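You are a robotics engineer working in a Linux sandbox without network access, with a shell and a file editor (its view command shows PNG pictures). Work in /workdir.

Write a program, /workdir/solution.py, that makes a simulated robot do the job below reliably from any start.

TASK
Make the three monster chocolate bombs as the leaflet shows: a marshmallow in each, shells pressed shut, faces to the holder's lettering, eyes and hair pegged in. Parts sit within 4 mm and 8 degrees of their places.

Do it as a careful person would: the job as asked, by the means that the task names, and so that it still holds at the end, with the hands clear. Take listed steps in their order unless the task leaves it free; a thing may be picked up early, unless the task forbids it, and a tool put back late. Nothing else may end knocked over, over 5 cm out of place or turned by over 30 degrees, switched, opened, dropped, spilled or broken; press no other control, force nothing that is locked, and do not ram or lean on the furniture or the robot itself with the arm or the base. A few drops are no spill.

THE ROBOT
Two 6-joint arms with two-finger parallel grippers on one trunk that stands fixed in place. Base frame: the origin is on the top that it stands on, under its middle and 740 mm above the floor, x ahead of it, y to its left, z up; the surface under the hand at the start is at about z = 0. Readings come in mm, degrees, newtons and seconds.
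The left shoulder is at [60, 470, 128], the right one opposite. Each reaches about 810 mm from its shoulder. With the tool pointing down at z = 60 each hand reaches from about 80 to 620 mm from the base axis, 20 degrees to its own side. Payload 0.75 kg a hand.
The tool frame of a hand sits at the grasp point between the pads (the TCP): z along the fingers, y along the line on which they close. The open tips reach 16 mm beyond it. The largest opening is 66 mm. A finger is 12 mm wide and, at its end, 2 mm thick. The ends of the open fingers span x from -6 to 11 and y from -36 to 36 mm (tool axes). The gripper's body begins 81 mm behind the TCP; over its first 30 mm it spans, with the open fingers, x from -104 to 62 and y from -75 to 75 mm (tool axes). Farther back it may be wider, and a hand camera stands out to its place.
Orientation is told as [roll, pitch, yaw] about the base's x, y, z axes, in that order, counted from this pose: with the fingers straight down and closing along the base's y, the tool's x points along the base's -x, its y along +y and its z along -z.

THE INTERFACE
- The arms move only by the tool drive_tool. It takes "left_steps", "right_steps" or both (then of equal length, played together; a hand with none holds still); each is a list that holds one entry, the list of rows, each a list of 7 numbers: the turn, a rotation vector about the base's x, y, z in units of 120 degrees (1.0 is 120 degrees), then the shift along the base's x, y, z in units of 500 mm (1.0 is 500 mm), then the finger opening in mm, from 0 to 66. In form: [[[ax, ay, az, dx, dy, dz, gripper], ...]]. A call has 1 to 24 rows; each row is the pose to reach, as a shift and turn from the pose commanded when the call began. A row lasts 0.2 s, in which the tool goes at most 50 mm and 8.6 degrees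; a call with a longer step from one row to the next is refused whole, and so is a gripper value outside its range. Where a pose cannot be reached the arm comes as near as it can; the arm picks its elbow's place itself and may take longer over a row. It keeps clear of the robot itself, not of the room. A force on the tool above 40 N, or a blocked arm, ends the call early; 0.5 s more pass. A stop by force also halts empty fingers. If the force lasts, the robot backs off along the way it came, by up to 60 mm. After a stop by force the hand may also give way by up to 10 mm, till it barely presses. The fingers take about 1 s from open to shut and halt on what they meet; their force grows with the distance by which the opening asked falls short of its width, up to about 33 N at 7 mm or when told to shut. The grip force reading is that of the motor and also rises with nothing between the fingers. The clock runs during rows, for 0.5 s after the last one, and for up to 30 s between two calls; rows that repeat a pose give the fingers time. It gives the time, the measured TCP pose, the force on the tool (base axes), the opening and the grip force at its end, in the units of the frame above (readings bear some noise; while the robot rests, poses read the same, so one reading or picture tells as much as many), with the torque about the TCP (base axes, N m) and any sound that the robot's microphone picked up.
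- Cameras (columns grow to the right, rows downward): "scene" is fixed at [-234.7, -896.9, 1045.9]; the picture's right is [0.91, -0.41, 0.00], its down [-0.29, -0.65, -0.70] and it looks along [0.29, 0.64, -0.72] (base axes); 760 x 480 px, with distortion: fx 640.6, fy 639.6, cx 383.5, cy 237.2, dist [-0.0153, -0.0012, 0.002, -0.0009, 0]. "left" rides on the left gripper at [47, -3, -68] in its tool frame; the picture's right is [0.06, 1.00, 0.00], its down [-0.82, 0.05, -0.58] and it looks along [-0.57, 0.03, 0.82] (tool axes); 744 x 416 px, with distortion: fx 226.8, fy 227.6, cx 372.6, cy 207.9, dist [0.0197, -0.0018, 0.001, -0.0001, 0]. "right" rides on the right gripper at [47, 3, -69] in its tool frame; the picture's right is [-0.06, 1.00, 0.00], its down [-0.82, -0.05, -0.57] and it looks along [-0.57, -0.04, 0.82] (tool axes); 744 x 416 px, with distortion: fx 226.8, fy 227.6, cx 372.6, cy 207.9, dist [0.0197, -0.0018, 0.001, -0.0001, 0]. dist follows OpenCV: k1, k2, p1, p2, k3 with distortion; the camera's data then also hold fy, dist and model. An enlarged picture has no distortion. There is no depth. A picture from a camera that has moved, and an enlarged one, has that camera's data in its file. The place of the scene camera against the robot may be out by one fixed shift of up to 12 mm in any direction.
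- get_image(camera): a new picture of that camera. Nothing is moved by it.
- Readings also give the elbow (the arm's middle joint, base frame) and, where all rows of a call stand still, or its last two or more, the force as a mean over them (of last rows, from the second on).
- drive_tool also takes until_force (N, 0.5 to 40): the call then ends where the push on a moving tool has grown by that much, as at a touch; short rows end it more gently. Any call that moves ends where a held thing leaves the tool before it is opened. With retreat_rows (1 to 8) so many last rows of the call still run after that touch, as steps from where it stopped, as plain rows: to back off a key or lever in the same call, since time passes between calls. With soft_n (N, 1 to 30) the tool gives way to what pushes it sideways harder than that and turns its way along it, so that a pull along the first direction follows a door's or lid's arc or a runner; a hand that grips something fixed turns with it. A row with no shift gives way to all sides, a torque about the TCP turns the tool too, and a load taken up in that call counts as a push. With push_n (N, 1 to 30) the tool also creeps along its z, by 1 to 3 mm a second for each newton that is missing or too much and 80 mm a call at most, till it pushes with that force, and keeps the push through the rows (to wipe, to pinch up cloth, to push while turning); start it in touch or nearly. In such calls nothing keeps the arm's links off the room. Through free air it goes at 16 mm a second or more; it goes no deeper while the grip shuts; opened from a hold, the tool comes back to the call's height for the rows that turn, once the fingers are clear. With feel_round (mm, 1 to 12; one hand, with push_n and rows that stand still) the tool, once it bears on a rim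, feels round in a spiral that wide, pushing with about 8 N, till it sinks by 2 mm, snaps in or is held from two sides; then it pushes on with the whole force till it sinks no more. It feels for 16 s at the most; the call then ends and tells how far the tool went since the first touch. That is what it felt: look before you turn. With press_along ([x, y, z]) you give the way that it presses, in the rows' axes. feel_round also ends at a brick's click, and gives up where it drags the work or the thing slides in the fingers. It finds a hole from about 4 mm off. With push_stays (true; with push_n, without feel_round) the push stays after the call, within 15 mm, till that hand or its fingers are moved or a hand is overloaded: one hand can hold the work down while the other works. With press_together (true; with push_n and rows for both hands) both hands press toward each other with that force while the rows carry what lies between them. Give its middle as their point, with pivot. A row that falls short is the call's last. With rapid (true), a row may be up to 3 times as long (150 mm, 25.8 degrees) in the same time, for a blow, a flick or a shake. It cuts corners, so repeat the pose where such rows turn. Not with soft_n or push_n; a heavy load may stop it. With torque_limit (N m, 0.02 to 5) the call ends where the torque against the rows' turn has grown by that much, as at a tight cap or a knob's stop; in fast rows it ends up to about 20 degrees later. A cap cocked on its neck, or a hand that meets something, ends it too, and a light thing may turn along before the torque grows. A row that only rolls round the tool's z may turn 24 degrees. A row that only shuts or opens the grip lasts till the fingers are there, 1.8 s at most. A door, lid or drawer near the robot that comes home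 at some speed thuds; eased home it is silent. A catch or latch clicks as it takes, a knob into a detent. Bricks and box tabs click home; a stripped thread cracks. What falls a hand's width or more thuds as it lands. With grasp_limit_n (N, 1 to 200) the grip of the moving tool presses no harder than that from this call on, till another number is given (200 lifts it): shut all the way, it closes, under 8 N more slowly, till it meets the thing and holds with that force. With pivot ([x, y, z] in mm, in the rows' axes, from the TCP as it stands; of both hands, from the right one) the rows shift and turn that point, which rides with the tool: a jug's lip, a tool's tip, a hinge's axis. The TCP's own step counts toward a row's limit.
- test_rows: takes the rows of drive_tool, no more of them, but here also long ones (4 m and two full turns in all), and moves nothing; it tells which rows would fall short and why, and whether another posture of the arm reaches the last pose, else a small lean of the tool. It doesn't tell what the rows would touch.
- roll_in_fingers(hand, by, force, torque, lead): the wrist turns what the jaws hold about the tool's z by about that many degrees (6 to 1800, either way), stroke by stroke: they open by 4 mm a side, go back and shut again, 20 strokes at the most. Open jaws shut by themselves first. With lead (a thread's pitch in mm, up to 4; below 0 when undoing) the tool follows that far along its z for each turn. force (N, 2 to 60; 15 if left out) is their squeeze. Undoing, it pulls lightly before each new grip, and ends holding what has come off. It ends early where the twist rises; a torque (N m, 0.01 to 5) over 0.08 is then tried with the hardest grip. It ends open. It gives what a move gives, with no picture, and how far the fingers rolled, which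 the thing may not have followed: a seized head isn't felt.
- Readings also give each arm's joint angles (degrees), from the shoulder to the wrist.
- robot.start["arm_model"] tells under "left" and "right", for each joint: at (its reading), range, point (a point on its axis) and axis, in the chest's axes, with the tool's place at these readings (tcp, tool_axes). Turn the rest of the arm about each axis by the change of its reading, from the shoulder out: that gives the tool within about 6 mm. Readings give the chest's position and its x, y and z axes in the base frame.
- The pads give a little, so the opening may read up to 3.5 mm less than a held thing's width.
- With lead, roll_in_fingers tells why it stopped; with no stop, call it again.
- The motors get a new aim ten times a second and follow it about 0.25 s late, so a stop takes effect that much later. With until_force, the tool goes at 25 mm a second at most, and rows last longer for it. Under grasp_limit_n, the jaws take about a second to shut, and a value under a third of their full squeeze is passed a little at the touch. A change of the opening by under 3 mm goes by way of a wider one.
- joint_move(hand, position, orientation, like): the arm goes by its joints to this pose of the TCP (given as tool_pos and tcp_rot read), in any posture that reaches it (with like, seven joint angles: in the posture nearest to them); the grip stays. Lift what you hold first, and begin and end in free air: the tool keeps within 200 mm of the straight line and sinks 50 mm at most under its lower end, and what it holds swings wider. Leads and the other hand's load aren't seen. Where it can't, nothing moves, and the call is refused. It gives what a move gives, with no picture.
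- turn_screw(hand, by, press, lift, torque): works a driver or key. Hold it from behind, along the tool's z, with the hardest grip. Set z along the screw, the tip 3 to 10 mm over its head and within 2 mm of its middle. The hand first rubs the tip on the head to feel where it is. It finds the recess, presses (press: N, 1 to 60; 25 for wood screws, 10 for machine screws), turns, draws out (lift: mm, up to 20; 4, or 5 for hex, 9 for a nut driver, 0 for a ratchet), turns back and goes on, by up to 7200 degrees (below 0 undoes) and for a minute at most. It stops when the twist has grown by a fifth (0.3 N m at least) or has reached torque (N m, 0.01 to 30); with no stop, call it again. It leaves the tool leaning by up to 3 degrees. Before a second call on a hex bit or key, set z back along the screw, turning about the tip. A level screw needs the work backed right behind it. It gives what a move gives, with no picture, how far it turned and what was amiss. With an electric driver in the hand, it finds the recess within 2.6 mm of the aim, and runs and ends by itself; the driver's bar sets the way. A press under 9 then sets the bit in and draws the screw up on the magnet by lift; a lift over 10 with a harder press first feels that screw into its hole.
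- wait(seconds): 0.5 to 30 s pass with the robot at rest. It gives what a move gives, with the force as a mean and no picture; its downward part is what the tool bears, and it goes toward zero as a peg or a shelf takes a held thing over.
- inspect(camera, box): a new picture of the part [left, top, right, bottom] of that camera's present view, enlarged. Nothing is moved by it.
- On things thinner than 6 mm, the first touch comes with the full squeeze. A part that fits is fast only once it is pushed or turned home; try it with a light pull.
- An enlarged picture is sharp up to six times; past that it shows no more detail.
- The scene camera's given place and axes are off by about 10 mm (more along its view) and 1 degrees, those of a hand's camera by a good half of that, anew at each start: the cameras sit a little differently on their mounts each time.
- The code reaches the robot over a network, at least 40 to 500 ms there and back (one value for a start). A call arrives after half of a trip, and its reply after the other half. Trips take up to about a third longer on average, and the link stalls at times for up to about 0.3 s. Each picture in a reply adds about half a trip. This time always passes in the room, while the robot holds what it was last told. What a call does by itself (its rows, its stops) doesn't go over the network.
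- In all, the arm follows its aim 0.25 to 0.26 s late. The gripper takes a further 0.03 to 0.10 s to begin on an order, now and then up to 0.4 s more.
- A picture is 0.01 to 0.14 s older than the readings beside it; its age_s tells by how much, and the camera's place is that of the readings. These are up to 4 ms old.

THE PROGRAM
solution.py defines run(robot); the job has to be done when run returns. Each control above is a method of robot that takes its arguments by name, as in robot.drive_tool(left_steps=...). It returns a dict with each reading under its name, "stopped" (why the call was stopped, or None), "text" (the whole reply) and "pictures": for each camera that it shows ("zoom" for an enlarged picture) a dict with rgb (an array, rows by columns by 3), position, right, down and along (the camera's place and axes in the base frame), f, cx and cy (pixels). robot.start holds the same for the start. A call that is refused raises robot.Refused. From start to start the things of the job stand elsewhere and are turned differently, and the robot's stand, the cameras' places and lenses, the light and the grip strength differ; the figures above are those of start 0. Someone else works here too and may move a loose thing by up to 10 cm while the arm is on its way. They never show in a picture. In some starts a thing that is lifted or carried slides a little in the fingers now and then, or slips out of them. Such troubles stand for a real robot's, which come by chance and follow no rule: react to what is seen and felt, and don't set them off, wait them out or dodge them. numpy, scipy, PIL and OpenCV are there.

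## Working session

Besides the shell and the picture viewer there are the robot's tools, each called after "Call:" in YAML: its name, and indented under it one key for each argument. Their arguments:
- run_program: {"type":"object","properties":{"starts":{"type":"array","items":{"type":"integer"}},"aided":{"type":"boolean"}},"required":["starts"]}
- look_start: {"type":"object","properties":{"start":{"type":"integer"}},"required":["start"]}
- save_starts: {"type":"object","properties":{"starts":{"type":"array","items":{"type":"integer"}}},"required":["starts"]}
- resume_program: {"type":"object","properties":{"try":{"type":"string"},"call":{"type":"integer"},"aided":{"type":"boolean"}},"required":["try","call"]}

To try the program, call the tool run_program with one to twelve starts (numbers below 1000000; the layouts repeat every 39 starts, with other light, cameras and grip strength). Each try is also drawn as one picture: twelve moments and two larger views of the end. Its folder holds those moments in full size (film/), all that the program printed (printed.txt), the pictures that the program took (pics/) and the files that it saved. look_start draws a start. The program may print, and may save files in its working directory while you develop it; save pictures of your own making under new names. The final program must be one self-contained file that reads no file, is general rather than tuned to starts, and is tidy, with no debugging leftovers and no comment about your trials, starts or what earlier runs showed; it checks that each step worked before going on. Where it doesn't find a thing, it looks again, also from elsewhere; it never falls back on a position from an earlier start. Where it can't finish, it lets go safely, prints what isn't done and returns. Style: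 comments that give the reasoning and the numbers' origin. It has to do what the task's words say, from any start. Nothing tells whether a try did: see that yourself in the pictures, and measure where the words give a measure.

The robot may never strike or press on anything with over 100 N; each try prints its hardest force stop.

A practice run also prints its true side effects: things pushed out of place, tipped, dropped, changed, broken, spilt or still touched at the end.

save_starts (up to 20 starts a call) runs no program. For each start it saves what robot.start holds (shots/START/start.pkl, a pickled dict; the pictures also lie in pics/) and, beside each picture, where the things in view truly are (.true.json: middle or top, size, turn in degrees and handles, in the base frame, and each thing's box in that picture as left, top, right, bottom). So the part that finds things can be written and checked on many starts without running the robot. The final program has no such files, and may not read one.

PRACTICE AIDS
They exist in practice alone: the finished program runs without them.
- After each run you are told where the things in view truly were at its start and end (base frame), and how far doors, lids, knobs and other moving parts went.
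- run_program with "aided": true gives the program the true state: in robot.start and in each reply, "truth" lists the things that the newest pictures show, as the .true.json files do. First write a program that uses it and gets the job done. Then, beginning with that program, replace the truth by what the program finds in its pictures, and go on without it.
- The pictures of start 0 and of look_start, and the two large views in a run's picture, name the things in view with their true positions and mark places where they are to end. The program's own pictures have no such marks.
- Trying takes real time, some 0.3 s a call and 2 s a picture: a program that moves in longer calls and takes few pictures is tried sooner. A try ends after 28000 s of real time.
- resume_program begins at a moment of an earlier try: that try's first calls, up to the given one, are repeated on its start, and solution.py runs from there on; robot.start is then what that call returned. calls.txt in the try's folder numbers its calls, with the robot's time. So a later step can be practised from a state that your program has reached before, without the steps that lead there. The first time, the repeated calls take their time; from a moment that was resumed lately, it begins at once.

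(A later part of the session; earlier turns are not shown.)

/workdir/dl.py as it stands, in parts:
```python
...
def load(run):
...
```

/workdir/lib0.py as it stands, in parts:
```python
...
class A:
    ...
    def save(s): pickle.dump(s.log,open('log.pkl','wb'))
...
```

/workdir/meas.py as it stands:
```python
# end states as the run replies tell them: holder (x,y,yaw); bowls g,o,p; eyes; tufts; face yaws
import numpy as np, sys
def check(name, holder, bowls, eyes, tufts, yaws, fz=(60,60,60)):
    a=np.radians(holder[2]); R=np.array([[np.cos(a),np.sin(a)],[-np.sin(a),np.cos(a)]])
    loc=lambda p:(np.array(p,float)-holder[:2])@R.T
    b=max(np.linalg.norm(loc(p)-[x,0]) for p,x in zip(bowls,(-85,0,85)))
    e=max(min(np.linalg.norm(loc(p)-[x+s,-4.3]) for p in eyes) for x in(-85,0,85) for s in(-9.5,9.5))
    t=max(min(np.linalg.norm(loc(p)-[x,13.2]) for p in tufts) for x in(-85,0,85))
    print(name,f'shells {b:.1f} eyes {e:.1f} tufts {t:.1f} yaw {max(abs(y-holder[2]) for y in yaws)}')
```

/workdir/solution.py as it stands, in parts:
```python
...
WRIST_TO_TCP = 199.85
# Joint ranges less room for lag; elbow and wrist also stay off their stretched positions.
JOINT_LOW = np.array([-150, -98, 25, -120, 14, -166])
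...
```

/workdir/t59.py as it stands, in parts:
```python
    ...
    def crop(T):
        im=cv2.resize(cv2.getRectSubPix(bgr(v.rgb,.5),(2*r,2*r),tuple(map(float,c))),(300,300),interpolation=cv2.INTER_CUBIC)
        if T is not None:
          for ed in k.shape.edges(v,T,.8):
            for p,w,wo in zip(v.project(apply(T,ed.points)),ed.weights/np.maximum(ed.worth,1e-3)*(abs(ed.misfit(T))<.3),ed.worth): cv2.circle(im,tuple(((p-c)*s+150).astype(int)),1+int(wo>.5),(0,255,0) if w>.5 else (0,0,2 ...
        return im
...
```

View /workdir/v/mmA.png

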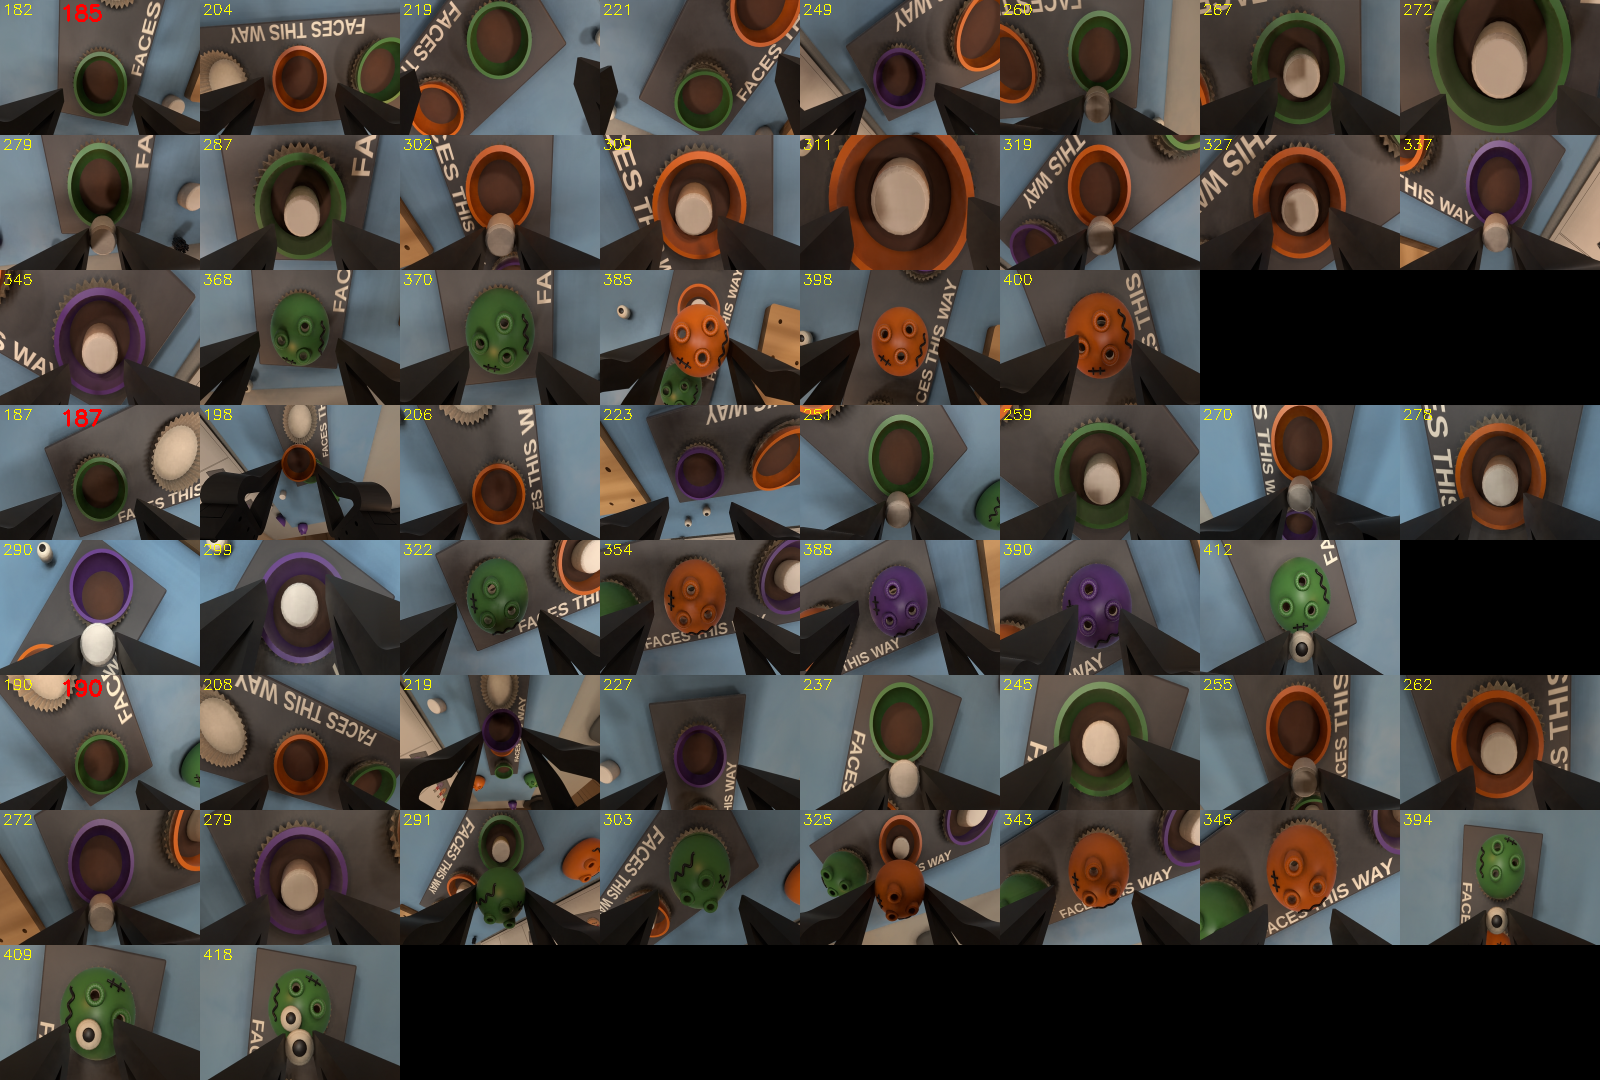

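View /workdir/v/mmB.png

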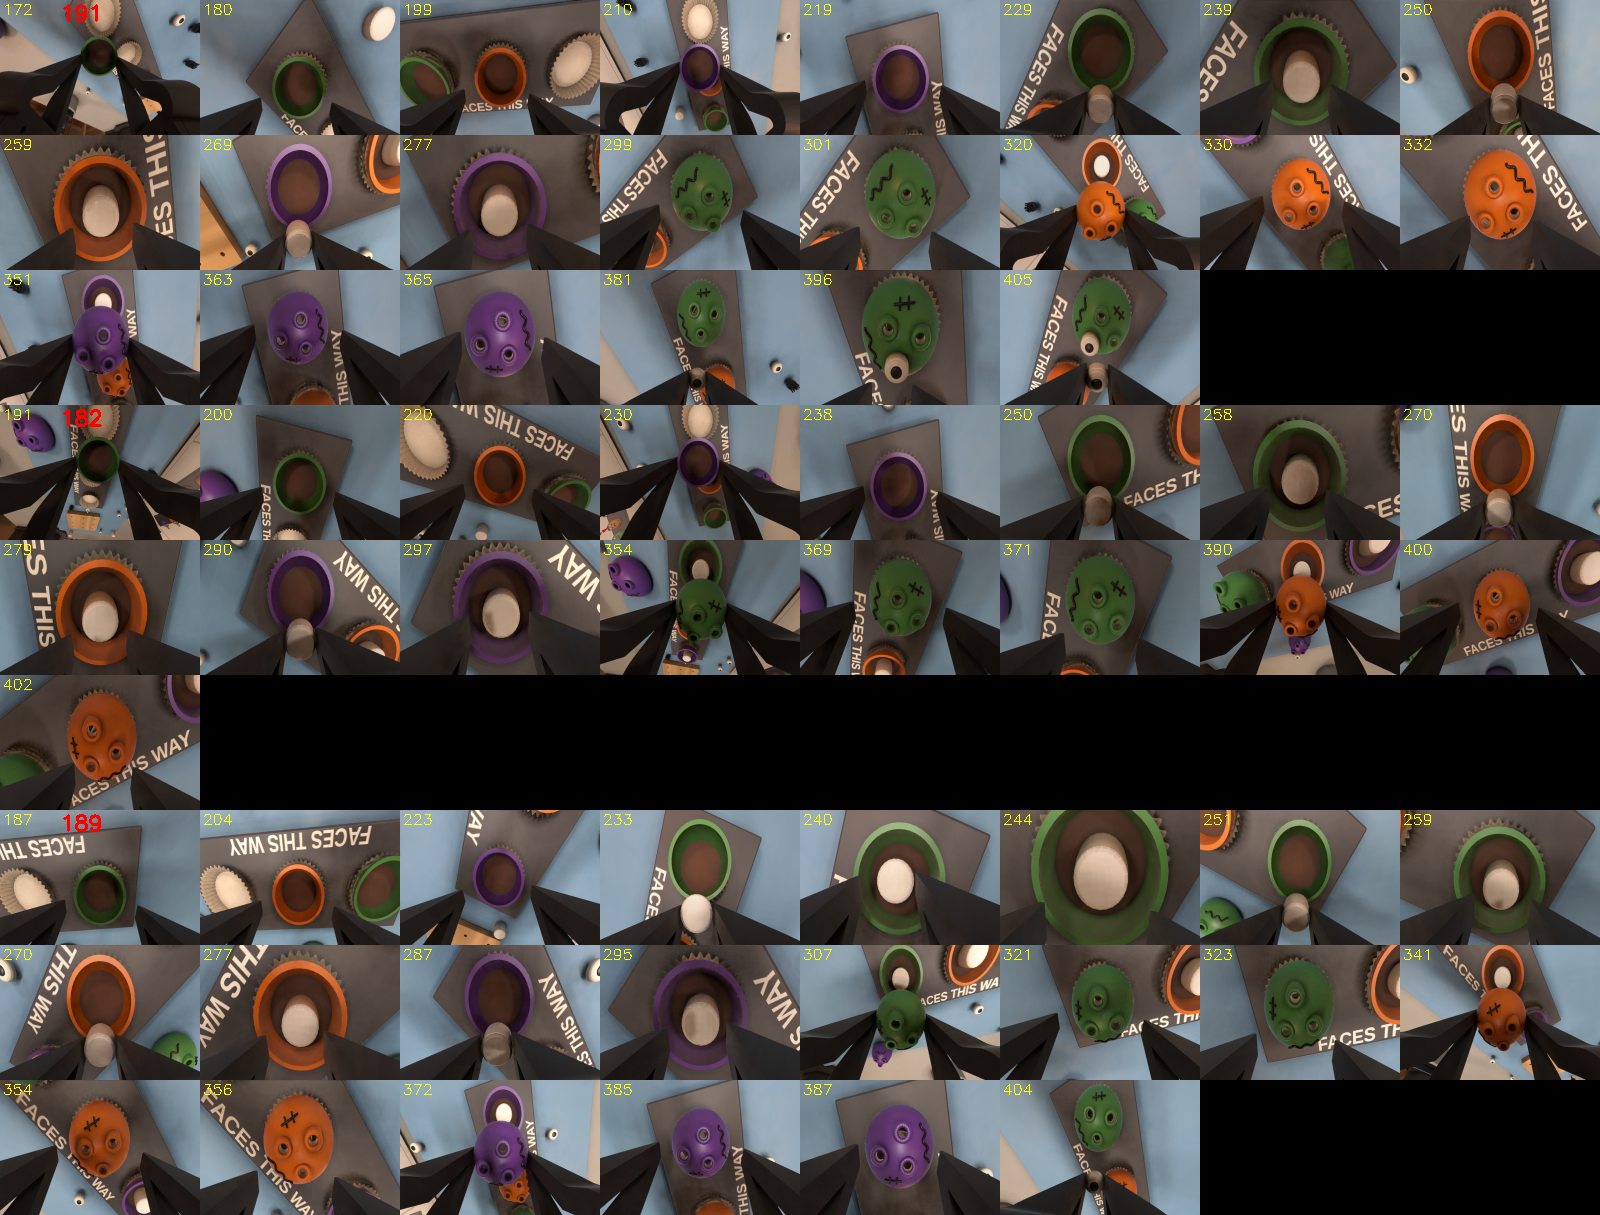

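Call:
run_program:
  starts: [196,197,198,202,207,208,213,214,215,231]

```text
start 196: the program ran to its end; ended at 1408 s after 721 calls; force stops 0; side effects: none; picture: runs/056_start196/film.png
truly, at the start (base frame, mm): case holder middle [328.0, 23.0, 26.0], turned 18.0 degrees; green bottom shell middle [122.0, 154.0, 18.0], turned -110.0 degrees; large marshmallow middle [491.0, -230.0, 10.0], turned 41.0 degrees; pegged candy eye middle [184.0, -222.0, 21.0], turned 175.0 degrees; pegged candy eye middle [328.0, -335.0, 21.0], turned -85.0 degrees; hair tuft middle [366.0, -90.0, 24.0], turned 80.0 degrees; orange bottom shell middle [314.0, 292.0, 24.0], turned -34.0 degrees; large marshmallow middle [274.0, -116.0, 22.0], turned -154.0 degrees; pegged candy eye middle [455.0, -172.0, 21.0], turned 120.0 degrees; pegged candy eye middle [350.0, -154.0, 21.0], turned 13.0 degrees; hair tuft middle [149.0, -249.0, 24.0], turned 58.0 degrees; purple bottom shell middle [301.0, 391.0, 24.0], turned 13.0 degrees; large marshmallow middle [459.0, -352.0, 22.0], turned -52.0 degrees; pegged candy eye middle [156.0, 10.0, 21.0], turned -53.0 degrees; pegged candy eye middle [203.0, -365.0, 21.0], turned 46.0 degrees; hair tuft middle [146.0, -136.0, 24.0], turned 63.0 degrees
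truly, at the end (base frame, mm): case holder middle [328.0, 24.0, 26.0], turned 18.0 degrees; green bottom shell middle [245.0, -3.0, 38.0], turned -111.0 degrees; pegged candy eye middle [401.0, 44.0, 78.0], turned -162.0 degrees; pegged candy eye middle [319.0, 17.0, 78.0], turned -126.0 degrees; hair tuft middle [323.0, 37.0, 81.0], turned 77.0 degrees; orange bottom shell middle [327.0, 24.0, 38.0], turned -38.0 degrees; pegged candy eye middle [238.0, -9.0, 78.0], turned 174.0 degrees; pegged candy eye middle [255.0, -4.0, 78.0], turned 81.0 degrees; hair tuft middle [241.0, 10.0, 81.0], turned 70.0 degrees; purple bottom shell middle [408.0, 51.0, 38.0], turned 18.0 degrees; pegged candy eye middle [419.0, 50.0, 78.0], turned -155.0 degrees; pegged candy eye middle [338.0, 23.0, 78.0], turned -30.0 degrees; hair tuft middle [404.0, 63.0, 81.0], turned 72.0 degrees; green face shell middle [245.0, -3.0, 60.0], turned 17.0 degrees; orange face shell middle [327.0, 24.0, 60.0], turned 18.0 degrees; purple face shell middle [408.0, 51.0, 60.0], turned 19.0 degrees
Trouble: the orange bottom shell is not in the fingers as it was
Trouble: the orange bottom shell is not in the fingers as it was
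Trouble: the place for the orange face shell is not as it was
All three bombs are made.

start 197: the program ran to its end; ended at 1120 s after 609 calls; force stops 0; side effects: none; picture: runs/056_start197/film.png
truly, at the start (base frame, mm): case holder middle [334.0, -12.0, 26.0], turned 78.0 degrees; green bottom shell middle [334.0, 176.0, 24.0], turned -169.0 degrees; large marshmallow middle [110.0, -88.0, 11.0], turned -87.0 degrees; pegged candy eye middle [372.0, -349.0, 21.0], turned 100.0 degrees; pegged candy eye middle [408.0, -475.0, 8.0], turned 131.0 degrees; hair tuft middle [448.0, -110.0, 24.0], turned -138.0 degrees; orange bottom shell middle [425.0, 213.0, 24.0], turned -26.0 degrees; large marshmallow middle [210.0, -63.0, 22.0], turned 45.0 degrees; pegged candy eye middle [439.0, -215.0, 21.0], turned 12.0 degrees; pegged candy eye middle [189.0, 30.0, 21.0], turned 62.0 degrees; hair tuft middle [199.0, -323.0, 24.0], turned 121.0 degrees; purple bottom shell middle [108.0, 272.0, 12.0], turned 95.0 degrees; large marshmallow middle [160.0, -310.0, 22.0], turned -57.0 degrees; pegged candy eye middle [211.0, -143.0, 21.0], turned -162.0 degrees; pegged candy eye middle [480.0, -297.0, 9.0], turned 17.0 degrees; hair tuft middle [362.0, -187.0, 19.0], turned -88.0 degrees
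truly, at the end (base frame, mm): case holder middle [334.0, -12.0, 26.0], turned 78.0 degrees; green bottom shell middle [318.0, -97.0, 38.0], turned 123.0 degrees; pegged candy eye middle [339.0, -4.0, 78.0], turned 72.0 degrees; pegged candy eye middle [351.0, 61.0, 78.0], turned -164.0 degrees; hair tuft middle [320.0, -11.0, 81.0], turned 77.0 degrees; orange bottom shell middle [333.0, -13.0, 38.0], turned -47.0 degrees; pegged candy eye middle [324.0, -89.0, 78.0], turned 5.0 degrees; pegged candy eye middle [355.0, 80.0, 78.0], turned 113.0 degrees; hair tuft middle [305.0, -94.0, 81.0], turned -70.0 degrees; purple bottom shell middle [350.0, 72.0, 38.0], turned 90.0 degrees; pegged candy eye middle [320.0, -107.0, 78.0], turned 178.0 degrees; pegged candy eye middle [335.0, -23.0, 78.0], turned -44.0 degrees; hair tuft middle [336.0, 74.0, 81.0], turned -136.0 degrees; green face shell middle [318.0, -97.0, 60.0], turned 77.0 degrees; orange face shell middle [333.0, -13.0, 60.0], turned 81.0 degrees; purple face shell middle [350.0, 72.0, 60.0], turned 79.0 degrees
Trouble: the left arm fell short of a pose
Trouble: the eye is no longer where it was
All three bombs are made.

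start 198: the program ran to its end; ended at 1119 s after 652 calls; force stops 0; side effects: none; picture: runs/056_start198/film.png
truly, at the start (base frame, mm): case holder middle [313.0, -13.0, 26.0], turned -95.0 degrees; green bottom shell middle [167.0, -2.0, 24.0], turned -88.0 degrees; large marshmallow middle [170.0, -343.0, 22.0], turned 23.0 degrees; pegged candy eye middle [230.0, -13.0, 21.0], turned 69.0 degrees; pegged candy eye middle [397.0, -109.0, 21.0], turned 131.0 degrees; hair tuft middle [179.0, -247.0, 24.0], turned -94.0 degrees; orange bottom shell middle [323.0, 190.0, 24.0], turned -50.0 degrees; large marshmallow middle [154.0, -159.0, 22.0], turned 179.0 degrees; pegged candy eye middle [403.0, -30.0, 21.0], turned 143.0 degrees; hair tuft middle [107.0, -58.0, 12.0], turned 34.0 degrees; purple bottom shell middle [155.0, 172.0, 24.0], turned 143.0 degrees; large marshmallow middle [455.0, -146.0, 22.0], turned 151.0 degrees; pegged candy eye middle [321.0, -154.0, 21.0], turned -147.0 degrees; pegged candy eye middle [192.0, -303.0, 21.0], turned 36.0 degrees; green face shell middle [476.0, 292.0, 25.0], turned 147.0 degrees; orange face shell middle [282.0, 290.0, 29.0], turned 25.0 degrees
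truly, at the end (base frame, mm): case holder middle [313.0, -13.0, 26.0], turned -95.0 degrees; green bottom shell middle [320.0, 73.0, 38.0], turned -91.0 degrees; pegged candy eye middle [315.0, 64.0, 78.0], turned 162.0 degrees; pegged candy eye middle [311.0, -5.0, 78.0], turned 126.0 degrees; hair tuft middle [320.0, -100.0, 81.0], turned -17.0 degrees; orange bottom shell middle [314.0, -15.0, 38.0], turned -51.0 degrees; pegged candy eye middle [302.0, -108.0, 78.0], turned -69.0 degrees; pegged candy eye middle [316.0, 82.0, 78.0], turned 153.0 degrees; hair tuft middle [333.0, 72.0, 81.0], turned 24.0 degrees; purple bottom shell middle [307.0, -99.0, 38.0], turned 75.0 degrees; pegged candy eye middle [304.0, -89.0, 78.0], turned 167.0 degrees; pegged candy eye middle [309.0, -24.0, 78.0], turned 95.0 degrees; hair tuft middle [327.0, -16.0, 81.0], turned 135.0 degrees; green face shell middle [320.0, 73.0, 60.0], turned -94.0 degrees; orange face shell middle [314.0, -15.0, 60.0], turned -95.0 degrees; purple face shell middle [307.0, -99.0, 60.0], turned -95.0 degrees
All three bombs are made.

start 202: the program ran to its end; ended at 1087 s after 583 calls; force stops 0; side effects: none; picture: runs/056_start202/film.png
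truly, at the start (base frame, mm): case holder middle [220.0, 100.0, 26.0], turned 5.0 degrees; green bottom shell middle [493.0, 321.0, 12.0], turned 125.0 degrees; large marshmallow middle [434.0, -89.0, 22.0], turned -126.0 degrees; pegged candy eye middle [263.0, -348.0, 21.0], turned -99.0 degrees; pegged candy eye middle [374.0, -315.0, 21.0], turned -75.0 degrees; hair tuft middle [297.0, -312.0, 24.0], turned 76.0 degrees; orange bottom shell middle [243.0, 305.0, 24.0], turned -175.0 degrees; large marshmallow middle [426.0, -250.0, 22.0], turned -54.0 degrees; pegged candy eye middle [208.0, -94.0, 21.0], turned -62.0 degrees; pegged candy eye middle [203.0, -350.0, 21.0], turned -102.0 degrees; hair tuft middle [197.0, -165.0, 24.0], turned 109.0 degrees; purple bottom shell middle [262.0, -109.0, 24.0], turned 9.0 degrees; large marshmallow middle [405.0, 17.0, 22.0], turned -24.0 degrees; pegged candy eye middle [480.0, -261.0, 9.0], turned 78.0 degrees; pegged candy eye middle [152.0, -10.0, 21.0], turned -87.0 degrees; hair tuft middle [388.0, -20.0, 24.0], turned 9.0 degrees
truly, at the end (base frame, mm): case holder middle [220.0, 100.0, 26.0], turned 5.0 degrees; green bottom shell middle [135.0, 92.0, 38.0], turned 125.0 degrees; pegged candy eye middle [144.0, 89.0, 78.0], turned 117.0 degrees; pegged candy eye middle [229.0, 99.0, 78.0], turned -57.0 degrees; hair tuft middle [133.0, 105.0, 81.0], turned 84.0 degrees; orange bottom shell middle [219.0, 102.0, 38.0], turned -172.0 degrees; pegged candy eye middle [294.0, 102.0, 78.0], turned 6.0 degrees; pegged candy eye middle [210.0, 96.0, 78.0], turned 146.0 degrees; hair tuft middle [217.0, 115.0, 81.0], turned 125.0 degrees; purple bottom shell middle [303.0, 107.0, 38.0], turned 21.0 degrees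; pegged candy eye middle [126.0, 87.0, 78.0], turned 89.0 degrees; pegged candy eye middle [313.0, 104.0, 78.0], turned -160.0 degrees; hair tuft middle [302.0, 120.0, 81.0], turned 9.0 degrees; green face shell middle [135.0, 92.0, 60.0], turned 6.0 degrees; orange face shell middle [219.0, 102.0, 60.0], turned 7.0 degrees; purple face shell middle [303.0, 107.0, 60.0], turned 5.0 degrees
Trouble: the marshmallow is no longer where it was
All three bombs are made.

start 207: the program ran to its end; ended at 1367 s after 667 calls; force stops 0; side effects: none; picture: runs/056_start207/film.png
truly, at the start (base frame, mm): case holder middle [340.0, 8.0, 26.0], turned -90.0 degrees; green bottom shell middle [220.0, 312.0, 24.0], turned 162.0 degrees; large marshmallow middle [160.0, -275.0, 11.0], turned 90.0 degrees; pegged candy eye middle [244.0, -231.0, 21.0], turned 170.0 degrees; pegged candy eye middle [422.0, 23.0, 21.0], turned 31.0 degrees; hair tuft middle [265.0, -123.0, 24.0], turned -89.0 degrees; orange bottom shell middle [427.0, 229.0, 24.0], turned 83.0 degrees; large marshmallow middle [223.0, -353.0, 22.0], turned -76.0 degrees; pegged candy eye middle [210.0, -177.0, 21.0], turned 117.0 degrees; pegged candy eye middle [488.0, -40.0, 21.0], turned -42.0 degrees; hair tuft middle [238.0, 8.0, 24.0], turned 105.0 degrees; purple bottom shell middle [244.0, -60.0, 24.0], turned 81.0 degrees; large marshmallow middle [495.0, -356.0, 22.0], turned -21.0 degrees; pegged candy eye middle [218.0, -318.0, 21.0], turned 101.0 degrees; pegged candy eye middle [238.0, -155.0, 21.0], turned 143.0 degrees; hair tuft middle [397.0, -381.0, 24.0], turned 90.0 degrees
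truly, at the end (base frame, mm): case holder middle [340.0, 7.0, 26.0], turned -90.0 degrees; green bottom shell middle [339.0, 91.0, 38.0], turned 162.0 degrees; pegged candy eye middle [338.0, -88.0, 78.0], turned -144.0 degrees; pegged candy eye middle [336.0, 82.0, 78.0], turned 102.0 degrees; hair tuft middle [354.0, 7.0, 81.0], turned -124.0 degrees; orange bottom shell middle [340.0, 7.0, 38.0], turned 83.0 degrees; pegged candy eye middle [337.0, -3.0, 78.0], turned 171.0 degrees; pegged candy eye middle [337.0, -69.0, 78.0], turned -135.0 degrees; hair tuft middle [353.0, 92.0, 81.0], turned -39.0 degrees; purple bottom shell middle [342.0, -78.0, 38.0], turned 83.0 degrees; pegged candy eye middle [336.0, 16.0, 78.0], turned -86.0 degrees; pegged candy eye middle [335.0, 101.0, 78.0], turned 159.0 degrees; hair tuft middle [355.0, -78.0, 81.0], turned -35.0 degrees; green face shell middle [339.0, 91.0, 60.0], turned -89.0 degrees; orange face shell middle [340.0, 7.0, 60.0], turned -89.0 degrees; purple face shell middle [342.0, -78.0, 60.0], turned -89.0 degrees
All three bombs are made.

start 208: the program ran to its end; ended at 1384 s after 728 calls; force stops 0; side effects: none; picture: runs/056_start208/film.png
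truly, at the start (base frame, mm): case holder middle [268.0, 23.0, 26.0], turned -70.0 degrees; green bottom shell middle [381.0, 304.0, 24.0], turned -152.0 degrees; large marshmallow middle [355.0, -168.0, 22.0], turned -13.0 degrees; pegged candy eye middle [431.0, -57.0, 21.0], turned -103.0 degrees; pegged candy eye middle [257.0, -332.0, 21.0], turned 100.0 degrees; hair tuft middle [125.0, -175.0, 12.0], turned -84.0 degrees; orange bottom shell middle [410.0, 156.0, 24.0], turned 36.0 degrees; large marshmallow middle [318.0, -339.0, 22.0], turned 149.0 degrees; pegged candy eye middle [513.0, -289.0, 9.0], turned -79.0 degrees; pegged candy eye middle [155.0, -255.0, 21.0], turned 36.0 degrees; hair tuft middle [273.0, -416.0, 12.0], turned -94.0 degrees; purple bottom shell middle [104.0, 176.0, 12.0], turned 11.0 degrees; large marshmallow middle [434.0, 26.0, 22.0], turned 96.0 degrees; pegged candy eye middle [188.0, -334.0, 21.0], turned -17.0 degrees; pegged candy eye middle [118.0, -26.0, 9.0], turned 125.0 degrees; hair tuft middle [270.0, -339.0, 24.0], turned 162.0 degrees
truly, at the end (base frame, mm): case holder middle [268.0, 23.0, 26.0], turned -70.0 degrees; green bottom shell middle [240.0, 103.0, 38.0], turned -153.0 degrees; pegged candy eye middle [233.0, 110.0, 78.0], turned -116.0 degrees; pegged candy eye middle [295.0, -67.0, 78.0], turned 149.0 degrees; hair tuft middle [281.0, 27.0, 81.0], turned 122.0 degrees; orange bottom shell middle [269.0, 24.0, 38.0], turned 34.0 degrees; pegged candy eye middle [288.0, -49.0, 78.0], turned 13.0 degrees; pegged candy eye middle [268.0, 13.0, 78.0], turned 122.0 degrees; hair tuft middle [253.0, 107.0, 81.0], turned 31.0 degrees; purple bottom shell middle [295.0, -57.0, 38.0], turned 97.0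 degrees; pegged candy eye middle [262.0, 31.0, 78.0], turned 71.0 degrees; pegged candy eye middle [240.0, 92.0, 78.0], turned 43.0 degrees; hair tuft middle [308.0, -52.0, 81.0], turned -176.0 degrees; green face shell middle [240.0, 103.0, 60.0], turned -68.0 degrees; orange face shell middle [269.0, 24.0, 60.0], turned -72.0 degrees; purple face shell middle [295.0, -57.0, 60.0], turned -70.0 degrees
All three bombs are made.

start 213: the program ran to its end; ended at 1214 s after 674 calls; force stops 0; side effects: none; picture: runs/056_start213/film.png
truly, at the start (base frame, mm): case holder middle [290.0, 8.0, 26.0], turned -90.0 degrees; green bottom shell middle [107.0, 107.0, 12.0], turned -33.0 degrees; large marshmallow middle [412.0, -102.0, 22.0], turned 30.0 degrees; pegged candy eye middle [239.0, -155.0, 21.0], turned -117.0 degrees; pegged candy eye middle [444.0, -367.0, 21.0], turned 159.0 degrees; hair tuft middle [402.0, -260.0, 19.0], turned -103.0 degrees; orange bottom shell middle [125.0, 237.0, 18.0], turned 5.0 degrees; pegged candy eye middle [87.0, -184.0, 9.0], turned -119.0 degrees; pegged candy eye middle [370.0, -251.0, 21.0], turned 78.0 degrees; hair tuft middle [304.0, -371.0, 24.0], turned 124.0 degrees; purple bottom shell middle [400.0, 42.0, 24.0], turned -33.0 degrees; large marshmallow middle [485.0, -254.0, 11.0], turned -90.0 degrees; pegged candy eye middle [372.0, -372.0, 21.0], turned -55.0 degrees; pegged candy eye middle [290.0, -318.0, 21.0], turned 25.0 degrees; hair tuft middle [423.0, -278.0, 24.0], turned 22.0 degrees; green face shell middle [285.0, 237.0, 29.0], turned -144.0 degrees
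truly, at the end (base frame, mm): case holder middle [290.0, 8.0, 26.0], turned -90.0 degrees; green bottom shell middle [290.0, 93.0, 38.0], turned -28.0 degrees; pegged candy eye middle [286.0, 83.0, 78.0], turned -3.0 degrees; pegged candy eye middle [287.0, -3.0, 78.0], turned -158.0 degrees; hair tuft middle [304.0, 94.0, 81.0], turned 152.0 degrees; orange bottom shell middle [290.0, 6.0, 38.0], turned 10.0 degrees; pegged candy eye middle [287.0, -68.0, 78.0], turned -116.0 degrees; pegged candy eye middle [286.0, 102.0, 78.0], turned -30.0 degrees; hair tuft middle [303.0, 6.0, 81.0], turned 177.0 degrees; purple bottom shell middle [291.0, -78.0, 38.0], turned -83.0 degrees; pegged candy eye middle [287.0, -87.0, 78.0], turned 139.0 degrees; pegged candy eye middle [286.0, 16.0, 78.0], turned 31.0 degrees; hair tuft middle [305.0, -78.0, 81.0], turned 104.0 degrees; green face shell middle [290.0, 93.0, 60.0], turned -88.0 degrees; orange face shell middle [290.0, 6.0, 60.0], turned -89.0 degrees; purple face shell middle [291.0, -78.0, 60.0], turned -91.0 degrees
All three bombs are made.

start 214: the program ran to its end; ended at 1384 s after 682 calls; force stops 0; side effects: none; picture: runs/056_start214/film.png
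truly, at the start (base frame, mm): case holder middle [290.0, 8.0, 26.0], turned -90.0 degrees; green bottom shell middle [183.0, 32.0, 24.0], turned 125.0 degrees; large marshmallow middle [179.0, -30.0, 22.0], turned -91.0 degrees; pegged candy eye middle [375.0, -78.0, 21.0], turned 8.0 degrees; pegged candy eye middle [441.0, -303.0, 21.0], turned -54.0 degrees; hair tuft middle [392.0, -315.0, 24.0], turned -33.0 degrees; orange bottom shell middle [124.0, 214.0, 18.0], turned 168.0 degrees; large marshmallow middle [301.0, -401.0, 11.0], turned 0.0 degrees; pegged candy eye middle [216.0, -141.0, 21.0], turned -166.0 degrees; pegged candy eye middle [464.0, -243.0, 21.0], turned 34.0 degrees; hair tuft middle [252.0, -331.0, 24.0], turned -50.0 degrees; purple bottom shell middle [390.0, 377.0, 24.0], turned -85.0 degrees; large marshmallow middle [489.0, -317.0, 10.0], turned 37.0 degrees; pegged candy eye middle [392.0, 17.0, 21.0], turned -137.0 degrees; pegged candy eye middle [126.0, -281.0, 9.0], turned 76.0 degrees; hair tuft middle [430.0, -240.0, 24.0], turned -26.0 degrees
truly, at the end (base frame, mm): case holder middle [290.0, 8.0, 26.0], turned -90.0 degrees; green bottom shell middle [290.0, 93.0, 38.0], turned 123.0 degrees; pegged candy eye middle [286.0, -1.0, 78.0], turned -91.0 degrees; pegged candy eye middle [285.0, -87.0, 78.0], turned -25.0 degrees; hair tuft middle [304.0, 93.0, 81.0], turned 50.0 degrees; orange bottom shell middle [290.0, 8.0, 38.0], turned 172.0 degrees; pegged candy eye middle [285.0, -68.0, 78.0], turned -180.0 degrees; pegged candy eye middle [285.0, 18.0, 78.0], turned 24.0 degrees; hair tuft middle [303.0, -78.0, 81.0], turned -31.0 degrees; purple bottom shell middle [289.0, -78.0, 38.0], turned 3.0 degrees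; pegged candy eye middle [286.0, 103.0, 78.0], turned -137.0 degrees; pegged candy eye middle [287.0, 83.0, 78.0], turned -32.0 degrees; hair tuft middle [303.0, 8.0, 81.0], turned -3.0 degrees; green face shell middle [290.0, 93.0, 60.0], turned -89.0 degrees; orange face shell middle [290.0, 8.0, 60.0], turned -89.0 degrees; purple face shell middle [289.0, -78.0, 60.0], turned -91.0 degrees
Trouble: the hair tuft is no longer where it was
All three bombs are made.

start 215: the program ran to its end; ended at 1191 s after 655 calls; force stops 0; side effects: none; picture: runs/056_start215/film.png
truly, at the start (base frame, mm): case holder middle [290.0, 8.0, 26.0], turned -90.0 degrees; green bottom shell middle [408.0, 89.0, 24.0], turned -30.0 degrees; large marshmallow middle [227.0, -323.0, 22.0], turned -115.0 degrees; pegged candy eye middle [317.0, -438.0, 9.0], turned 19.0 degrees; pegged candy eye middle [146.0, -320.0, 21.0], turned -4.0 degrees; hair tuft middle [488.0, -327.0, 12.0], turned -46.0 degrees; orange bottom shell middle [421.0, -81.0, 24.0], turned -155.0 degrees; large marshmallow middle [201.0, -41.0, 22.0], turned 10.0 degrees; pegged candy eye middle [431.0, -286.0, 21.0], turned -96.0 degrees; pegged candy eye middle [389.0, -239.0, 21.0], turned 32.0 degrees; hair tuft middle [227.0, -362.0, 24.0], turned 14.0 degrees; purple bottom shell middle [123.0, 114.0, 18.0], turned -158.0 degrees; large marshmallow middle [394.0, -336.0, 22.0], turned -139.0 degrees; pegged candy eye middle [180.0, -344.0, 21.0], turned 135.0 degrees; pegged candy eye middle [179.0, -167.0, 21.0], turned -39.0 degrees; hair tuft middle [155.0, -111.0, 24.0], turned 132.0 degrees
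truly, at the end (base frame, mm): case holder middle [290.0, 8.0, 26.0], turned -90.0 degrees; green bottom shell middle [291.0, 94.0, 38.0], turned -32.0 degrees; pegged candy eye middle [285.0, -86.0, 78.0], turned -165.0 degrees; pegged candy eye middle [286.0, 103.0, 78.0], turned -84.0 degrees; hair tuft middle [303.0, 9.0, 81.0], turned 16.0 degrees; orange bottom shell middle [290.0, 9.0, 38.0], turned -149.0 degrees; pegged candy eye middle [286.0, -1.0, 78.0], turned -114.0 degrees; pegged candy eye middle [286.0, 18.0, 78.0], turned 19.0 degrees; hair tuft middle [303.0, -76.0, 81.0], turned 19.0 degrees; purple bottom shell middle [289.0, -76.0, 38.0], turned -86.0 degrees; pegged candy eye middle [287.0, 84.0, 78.0], turned 31.0 degrees; pegged candy eye middle [285.0, -67.0, 78.0], turned -65.0 degrees; hair tuft middle [304.0, 94.0, 81.0], turned 71.0 degrees; green face shell middle [291.0, 94.0, 60.0], turned -90.0 degrees; orange face shell middle [290.0, 9.0, 60.0], turned -89.0 degrees; purple face shell middle [289.0, -76.0, 60.0], turned -88.0 degrees
Trouble: the eye is not in the fingers as it was
All three bombs are made.

start 231: the program ran to its end; ended at 1074 s after 615 calls; force stops 0; side effects: none; picture: runs/056_start231/film.png
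truly, at the start (base frame, mm): case holder middle [357.0, -11.0, 26.0], turned 100.0 degrees; green bottom shell middle [422.0, 281.0, 24.0], turned 169.0 degrees; large marshmallow middle [461.0, -250.0, 22.0], turned -143.0 degrees; pegged candy eye middle [141.0, -311.0, 21.0], turned -24.0 degrees; pegged candy eye middle [234.0, -440.0, 7.0], turned 178.0 degrees; hair tuft middle [80.0, -4.0, 7.0], turned 131.0 degrees; orange bottom shell middle [106.0, 92.0, 12.0], turned 152.0 degrees; large marshmallow middle [114.0, -221.0, 11.0], turned -90.0 degrees; pegged candy eye middle [170.0, -168.0, 21.0], turned 120.0 degrees; pegged candy eye middle [171.0, -228.0, 21.0], turned 57.0 degrees; hair tuft middle [111.0, -132.0, 12.0], turned -55.0 degrees; purple bottom shell middle [297.0, 193.0, 24.0], turned 60.0 degrees; large marshmallow middle [443.0, -350.0, 22.0], turned 75.0 degrees; pegged candy eye middle [106.0, 29.0, 9.0], turned 7.0 degrees; pegged candy eye middle [460.0, -18.0, 21.0], turned 17.0 degrees; hair tuft middle [200.0, -332.0, 24.0], turned 45.0 degrees
truly, at the end (base frame, mm): case holder middle [357.0, -11.0, 26.0], turned 100.0 degrees; green bottom shell middle [372.0, -96.0, 38.0], turned 140.0 degrees; pegged candy eye middle [360.0, -1.0, 78.0], turned 177.0 degrees; pegged candy eye middle [347.0, 65.0, 78.0], turned 135.0 degrees; hair tuft middle [328.0, 71.0, 81.0], turned 88.0 degrees; orange bottom shell middle [358.0, -11.0, 38.0], turned 153.0 degrees; pegged candy eye middle [374.0, -86.0, 78.0], turned 25.0 degrees; pegged candy eye middle [377.0, -105.0, 78.0], turned 13.0 degrees; hair tuft middle [346.0, -14.0, 81.0], turned -25.0 degrees; purple bottom shell middle [341.0, 73.0, 38.0], turned 62.0 degrees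; pegged candy eye middle [343.0, 83.0, 78.0], turned 69.0 degrees; pegged candy eye middle [364.0, -19.0, 78.0], turned 116.0 degrees; hair tuft middle [359.0, -98.0, 81.0], turned -126.0 degrees; green face shell middle [372.0, -96.0, 60.0], turned 98.0 degrees; orange face shell middle [358.0, -11.0, 60.0], turned 102.0 degrees; purple face shell middle [341.0, 73.0, 60.0], turned 102.0 degrees
All three bombs are made.
```

```bash
cd /workdir && cat > m056.py <<'EOF'
from meas import check
H=(290,8,-90)
check(196,(328,24,18),[(245,-3),(327,24),(408,51)],[(401,44),(319,17),(238,-9),(255,-4),(419,50),(338,23)],[(323,37),(241,10),(404,63)],[17,18,19])
check(197,(334,-12,78),[(318,-97),(333,-13),(350,72)],[(339,-4),(351,61),(324,-89),(355,80),(320,-107),(335,-23)],[(320,-11),(305,-94),(336,74)],[77,81,79])
check(198,(313,-13,-95),[(320,73),(314,-15),(307,-99)],[(315,64),(311,-5),(302,-108),(316,82),(304,-89),(309,-24)],[(320,-100),(333,72),(327,-16)],[-94,-95,-95])
check(202,(220,100,5),[(135,92),(219,102),(303,107)],[(144,89),(229,99),(294,102),(210,96),(126,87),(313,104)],[(133,105),(217,115),(302,120)],[6,7,5])
check(207,(340,7,-90),[(339,91),(340,7),(342,-78)],[(338,-88),(336,82),(337,-3),(337,-69),(336,16),(335,101)],[(354,7),(353,92),(355,-78)],[-89,-89,-89])
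check(208,(268,23,-70),[(240,103),(269,24),(295,-57)],[(233,110),(295,-67),(288,-49),(268,13),(262,31),(240,92)],[(281,27),(253,107),(308,-52)],[-68,-72,-70])
check(213,H,[(290,93),(290,6),(291,-78)],[(286,83),(287,-3),(287,-68),(286,102),(287,-87),(286,16)],[(304,94),(303,6),(305,-78)],[-88,-89,-91])
check(214,H,[(290,93),(290,8),(289,-78)],[(286,-1),(285,-87),(285,-68),(285,18),(286,103),(287,83)],[(304,93),(303,-78),(303,8)],[-89,-89,-91])
check(215,H,[(291,94),(290,9),(289,-76)],[(285,-86),(286,103),(286,-1),(286,18),(287,84),(285,-67)],[(303,9),(303,-76),(304,94)],[-90,-89,-88])
check(231,(357,-11,100),[(372,-96),(358,-11),(341,73)],[(360,-1),(347,65),(374,-86),(377,-105),(343,83),(364,-19)],[(328,71),(346,-14),(359,-98)],[98,102,102])
EOF
python3 m056.py; python3 - <<'EOF'
from PIL import Image
import glob, json, numpy as np, cv2
S=[196,197,198,202,207,208,213,214,215,231]
ims=[Image.open(sorted(glob.glob(f'/workdir/runs/056_start{s}/film/*.png'))[-1]) for s in S]
out=Image.new('RGB',(4*400,3*250))
for i,im in enumerate(ims):
    W,H=im.size; out.paste(im.crop((W*.2,H*.2,W*.8,H*.8)).resize((400,250),Image.LANCZOS),(i%4*400,i//4*250))
out.save('/workdir/v/ends056.png')
# last close picture of each case with a marshmallow standing free in its shell (picture centre is pale, aimed at the case)
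Hs={196:(328,24,18),197:(334,-12,78),198:(313,-13,-95),202:(220,100,5),207:(340,7,-90),208:(268,23,-70),213:(290,8,-90),214:(290,8,-90),215:(290,8,-90),231:(357,-11,100)}
out=np.zeros((5*170,6*250,3),np.uint8)
for i,s in enumerate(S):
    x,y,a=Hs[s]; a=np.radians(a); last={}
    for f in sorted(glob.glob(f'/workdir/runs/056_start{s}/pics/*_zoom.json')):
        j=json.load(open(f)); n=int(f.split('/')[-1][:3])
        if not 190<n<470: continue
        im=cv2.imread(f[:-4]+'png'); h,w=im.shape[:2]
        p=np.array(j['position']); d=np.array(j['along'])+np.array(j['right'])*(w/2-j['cx'])/j['f']+np.array(j['down'])*(h/2-j['cy'])/j['f']
        g=p+d*(45-p[2])/d[2]; l=np.array([[np.cos(a),np.sin(a)],[-np.sin(a),np.cos(a)]])@(g[:2]-[x,y]); k=int(np.clip(round(l[0]/85),-1,1))
        c=im[int(h*.48):int(h*.62),int(w*.47):int(w*.53)].reshape(-1,3).astype(float); m=np.median(c,0)
        if np.hypot(l[0]-85*k,l[1])<30 and m.min()>70 and m.min()/m.max()>.6 and c.std(0).mean()<28 and m[2]>m[0] and j['f']>450: last.setdefault(k+1,[]).append((n,im))
    for k,v in last.items():
        n,im=v[-1]; im=cv2.resize(im,(250,170),interpolation=cv2.INTER_AREA); cv2.putText(im,f'{s} #{n}',(2,14),0,.5,(0,255,255),1)
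        out[i//2*170:i//2*170+170,(i%2*3+k)*250:(i%2*3+k+1)*250]=im
cv2.imwrite('/workdir/v/mm056.png',out)
EOF
cmp solution.py runs/056_start196/solution.py && echo identical
```

```text
196 shells 2.3 eyes 2.6 tufts 2.1 yaw 1
197 shells 2.5 eyes 2.9 tufts 2.8 yaw 3
198 shells 2.2 eyes 2.3 tufts 2.0 yaw 1
202 shells 2.2 eyes 2.6 tufts 2.6 yaw 2
207 shells 2.0 eyes 2.4 tufts 1.8 yaw 1
208 shells 2.1 eyes 1.9 tufts 1.7 yaw 2
213 shells 2.0 eyes 2.0 tufts 2.1 yaw 2
214 shells 1.4 eyes 1.4 tufts 1.0 yaw 1
215 shells 1.4 eyes 1.4 tufts 1.3 yaw 2
231 shells 1.3 eyes 1.8 tufts 2.1 yaw 2
identical
```

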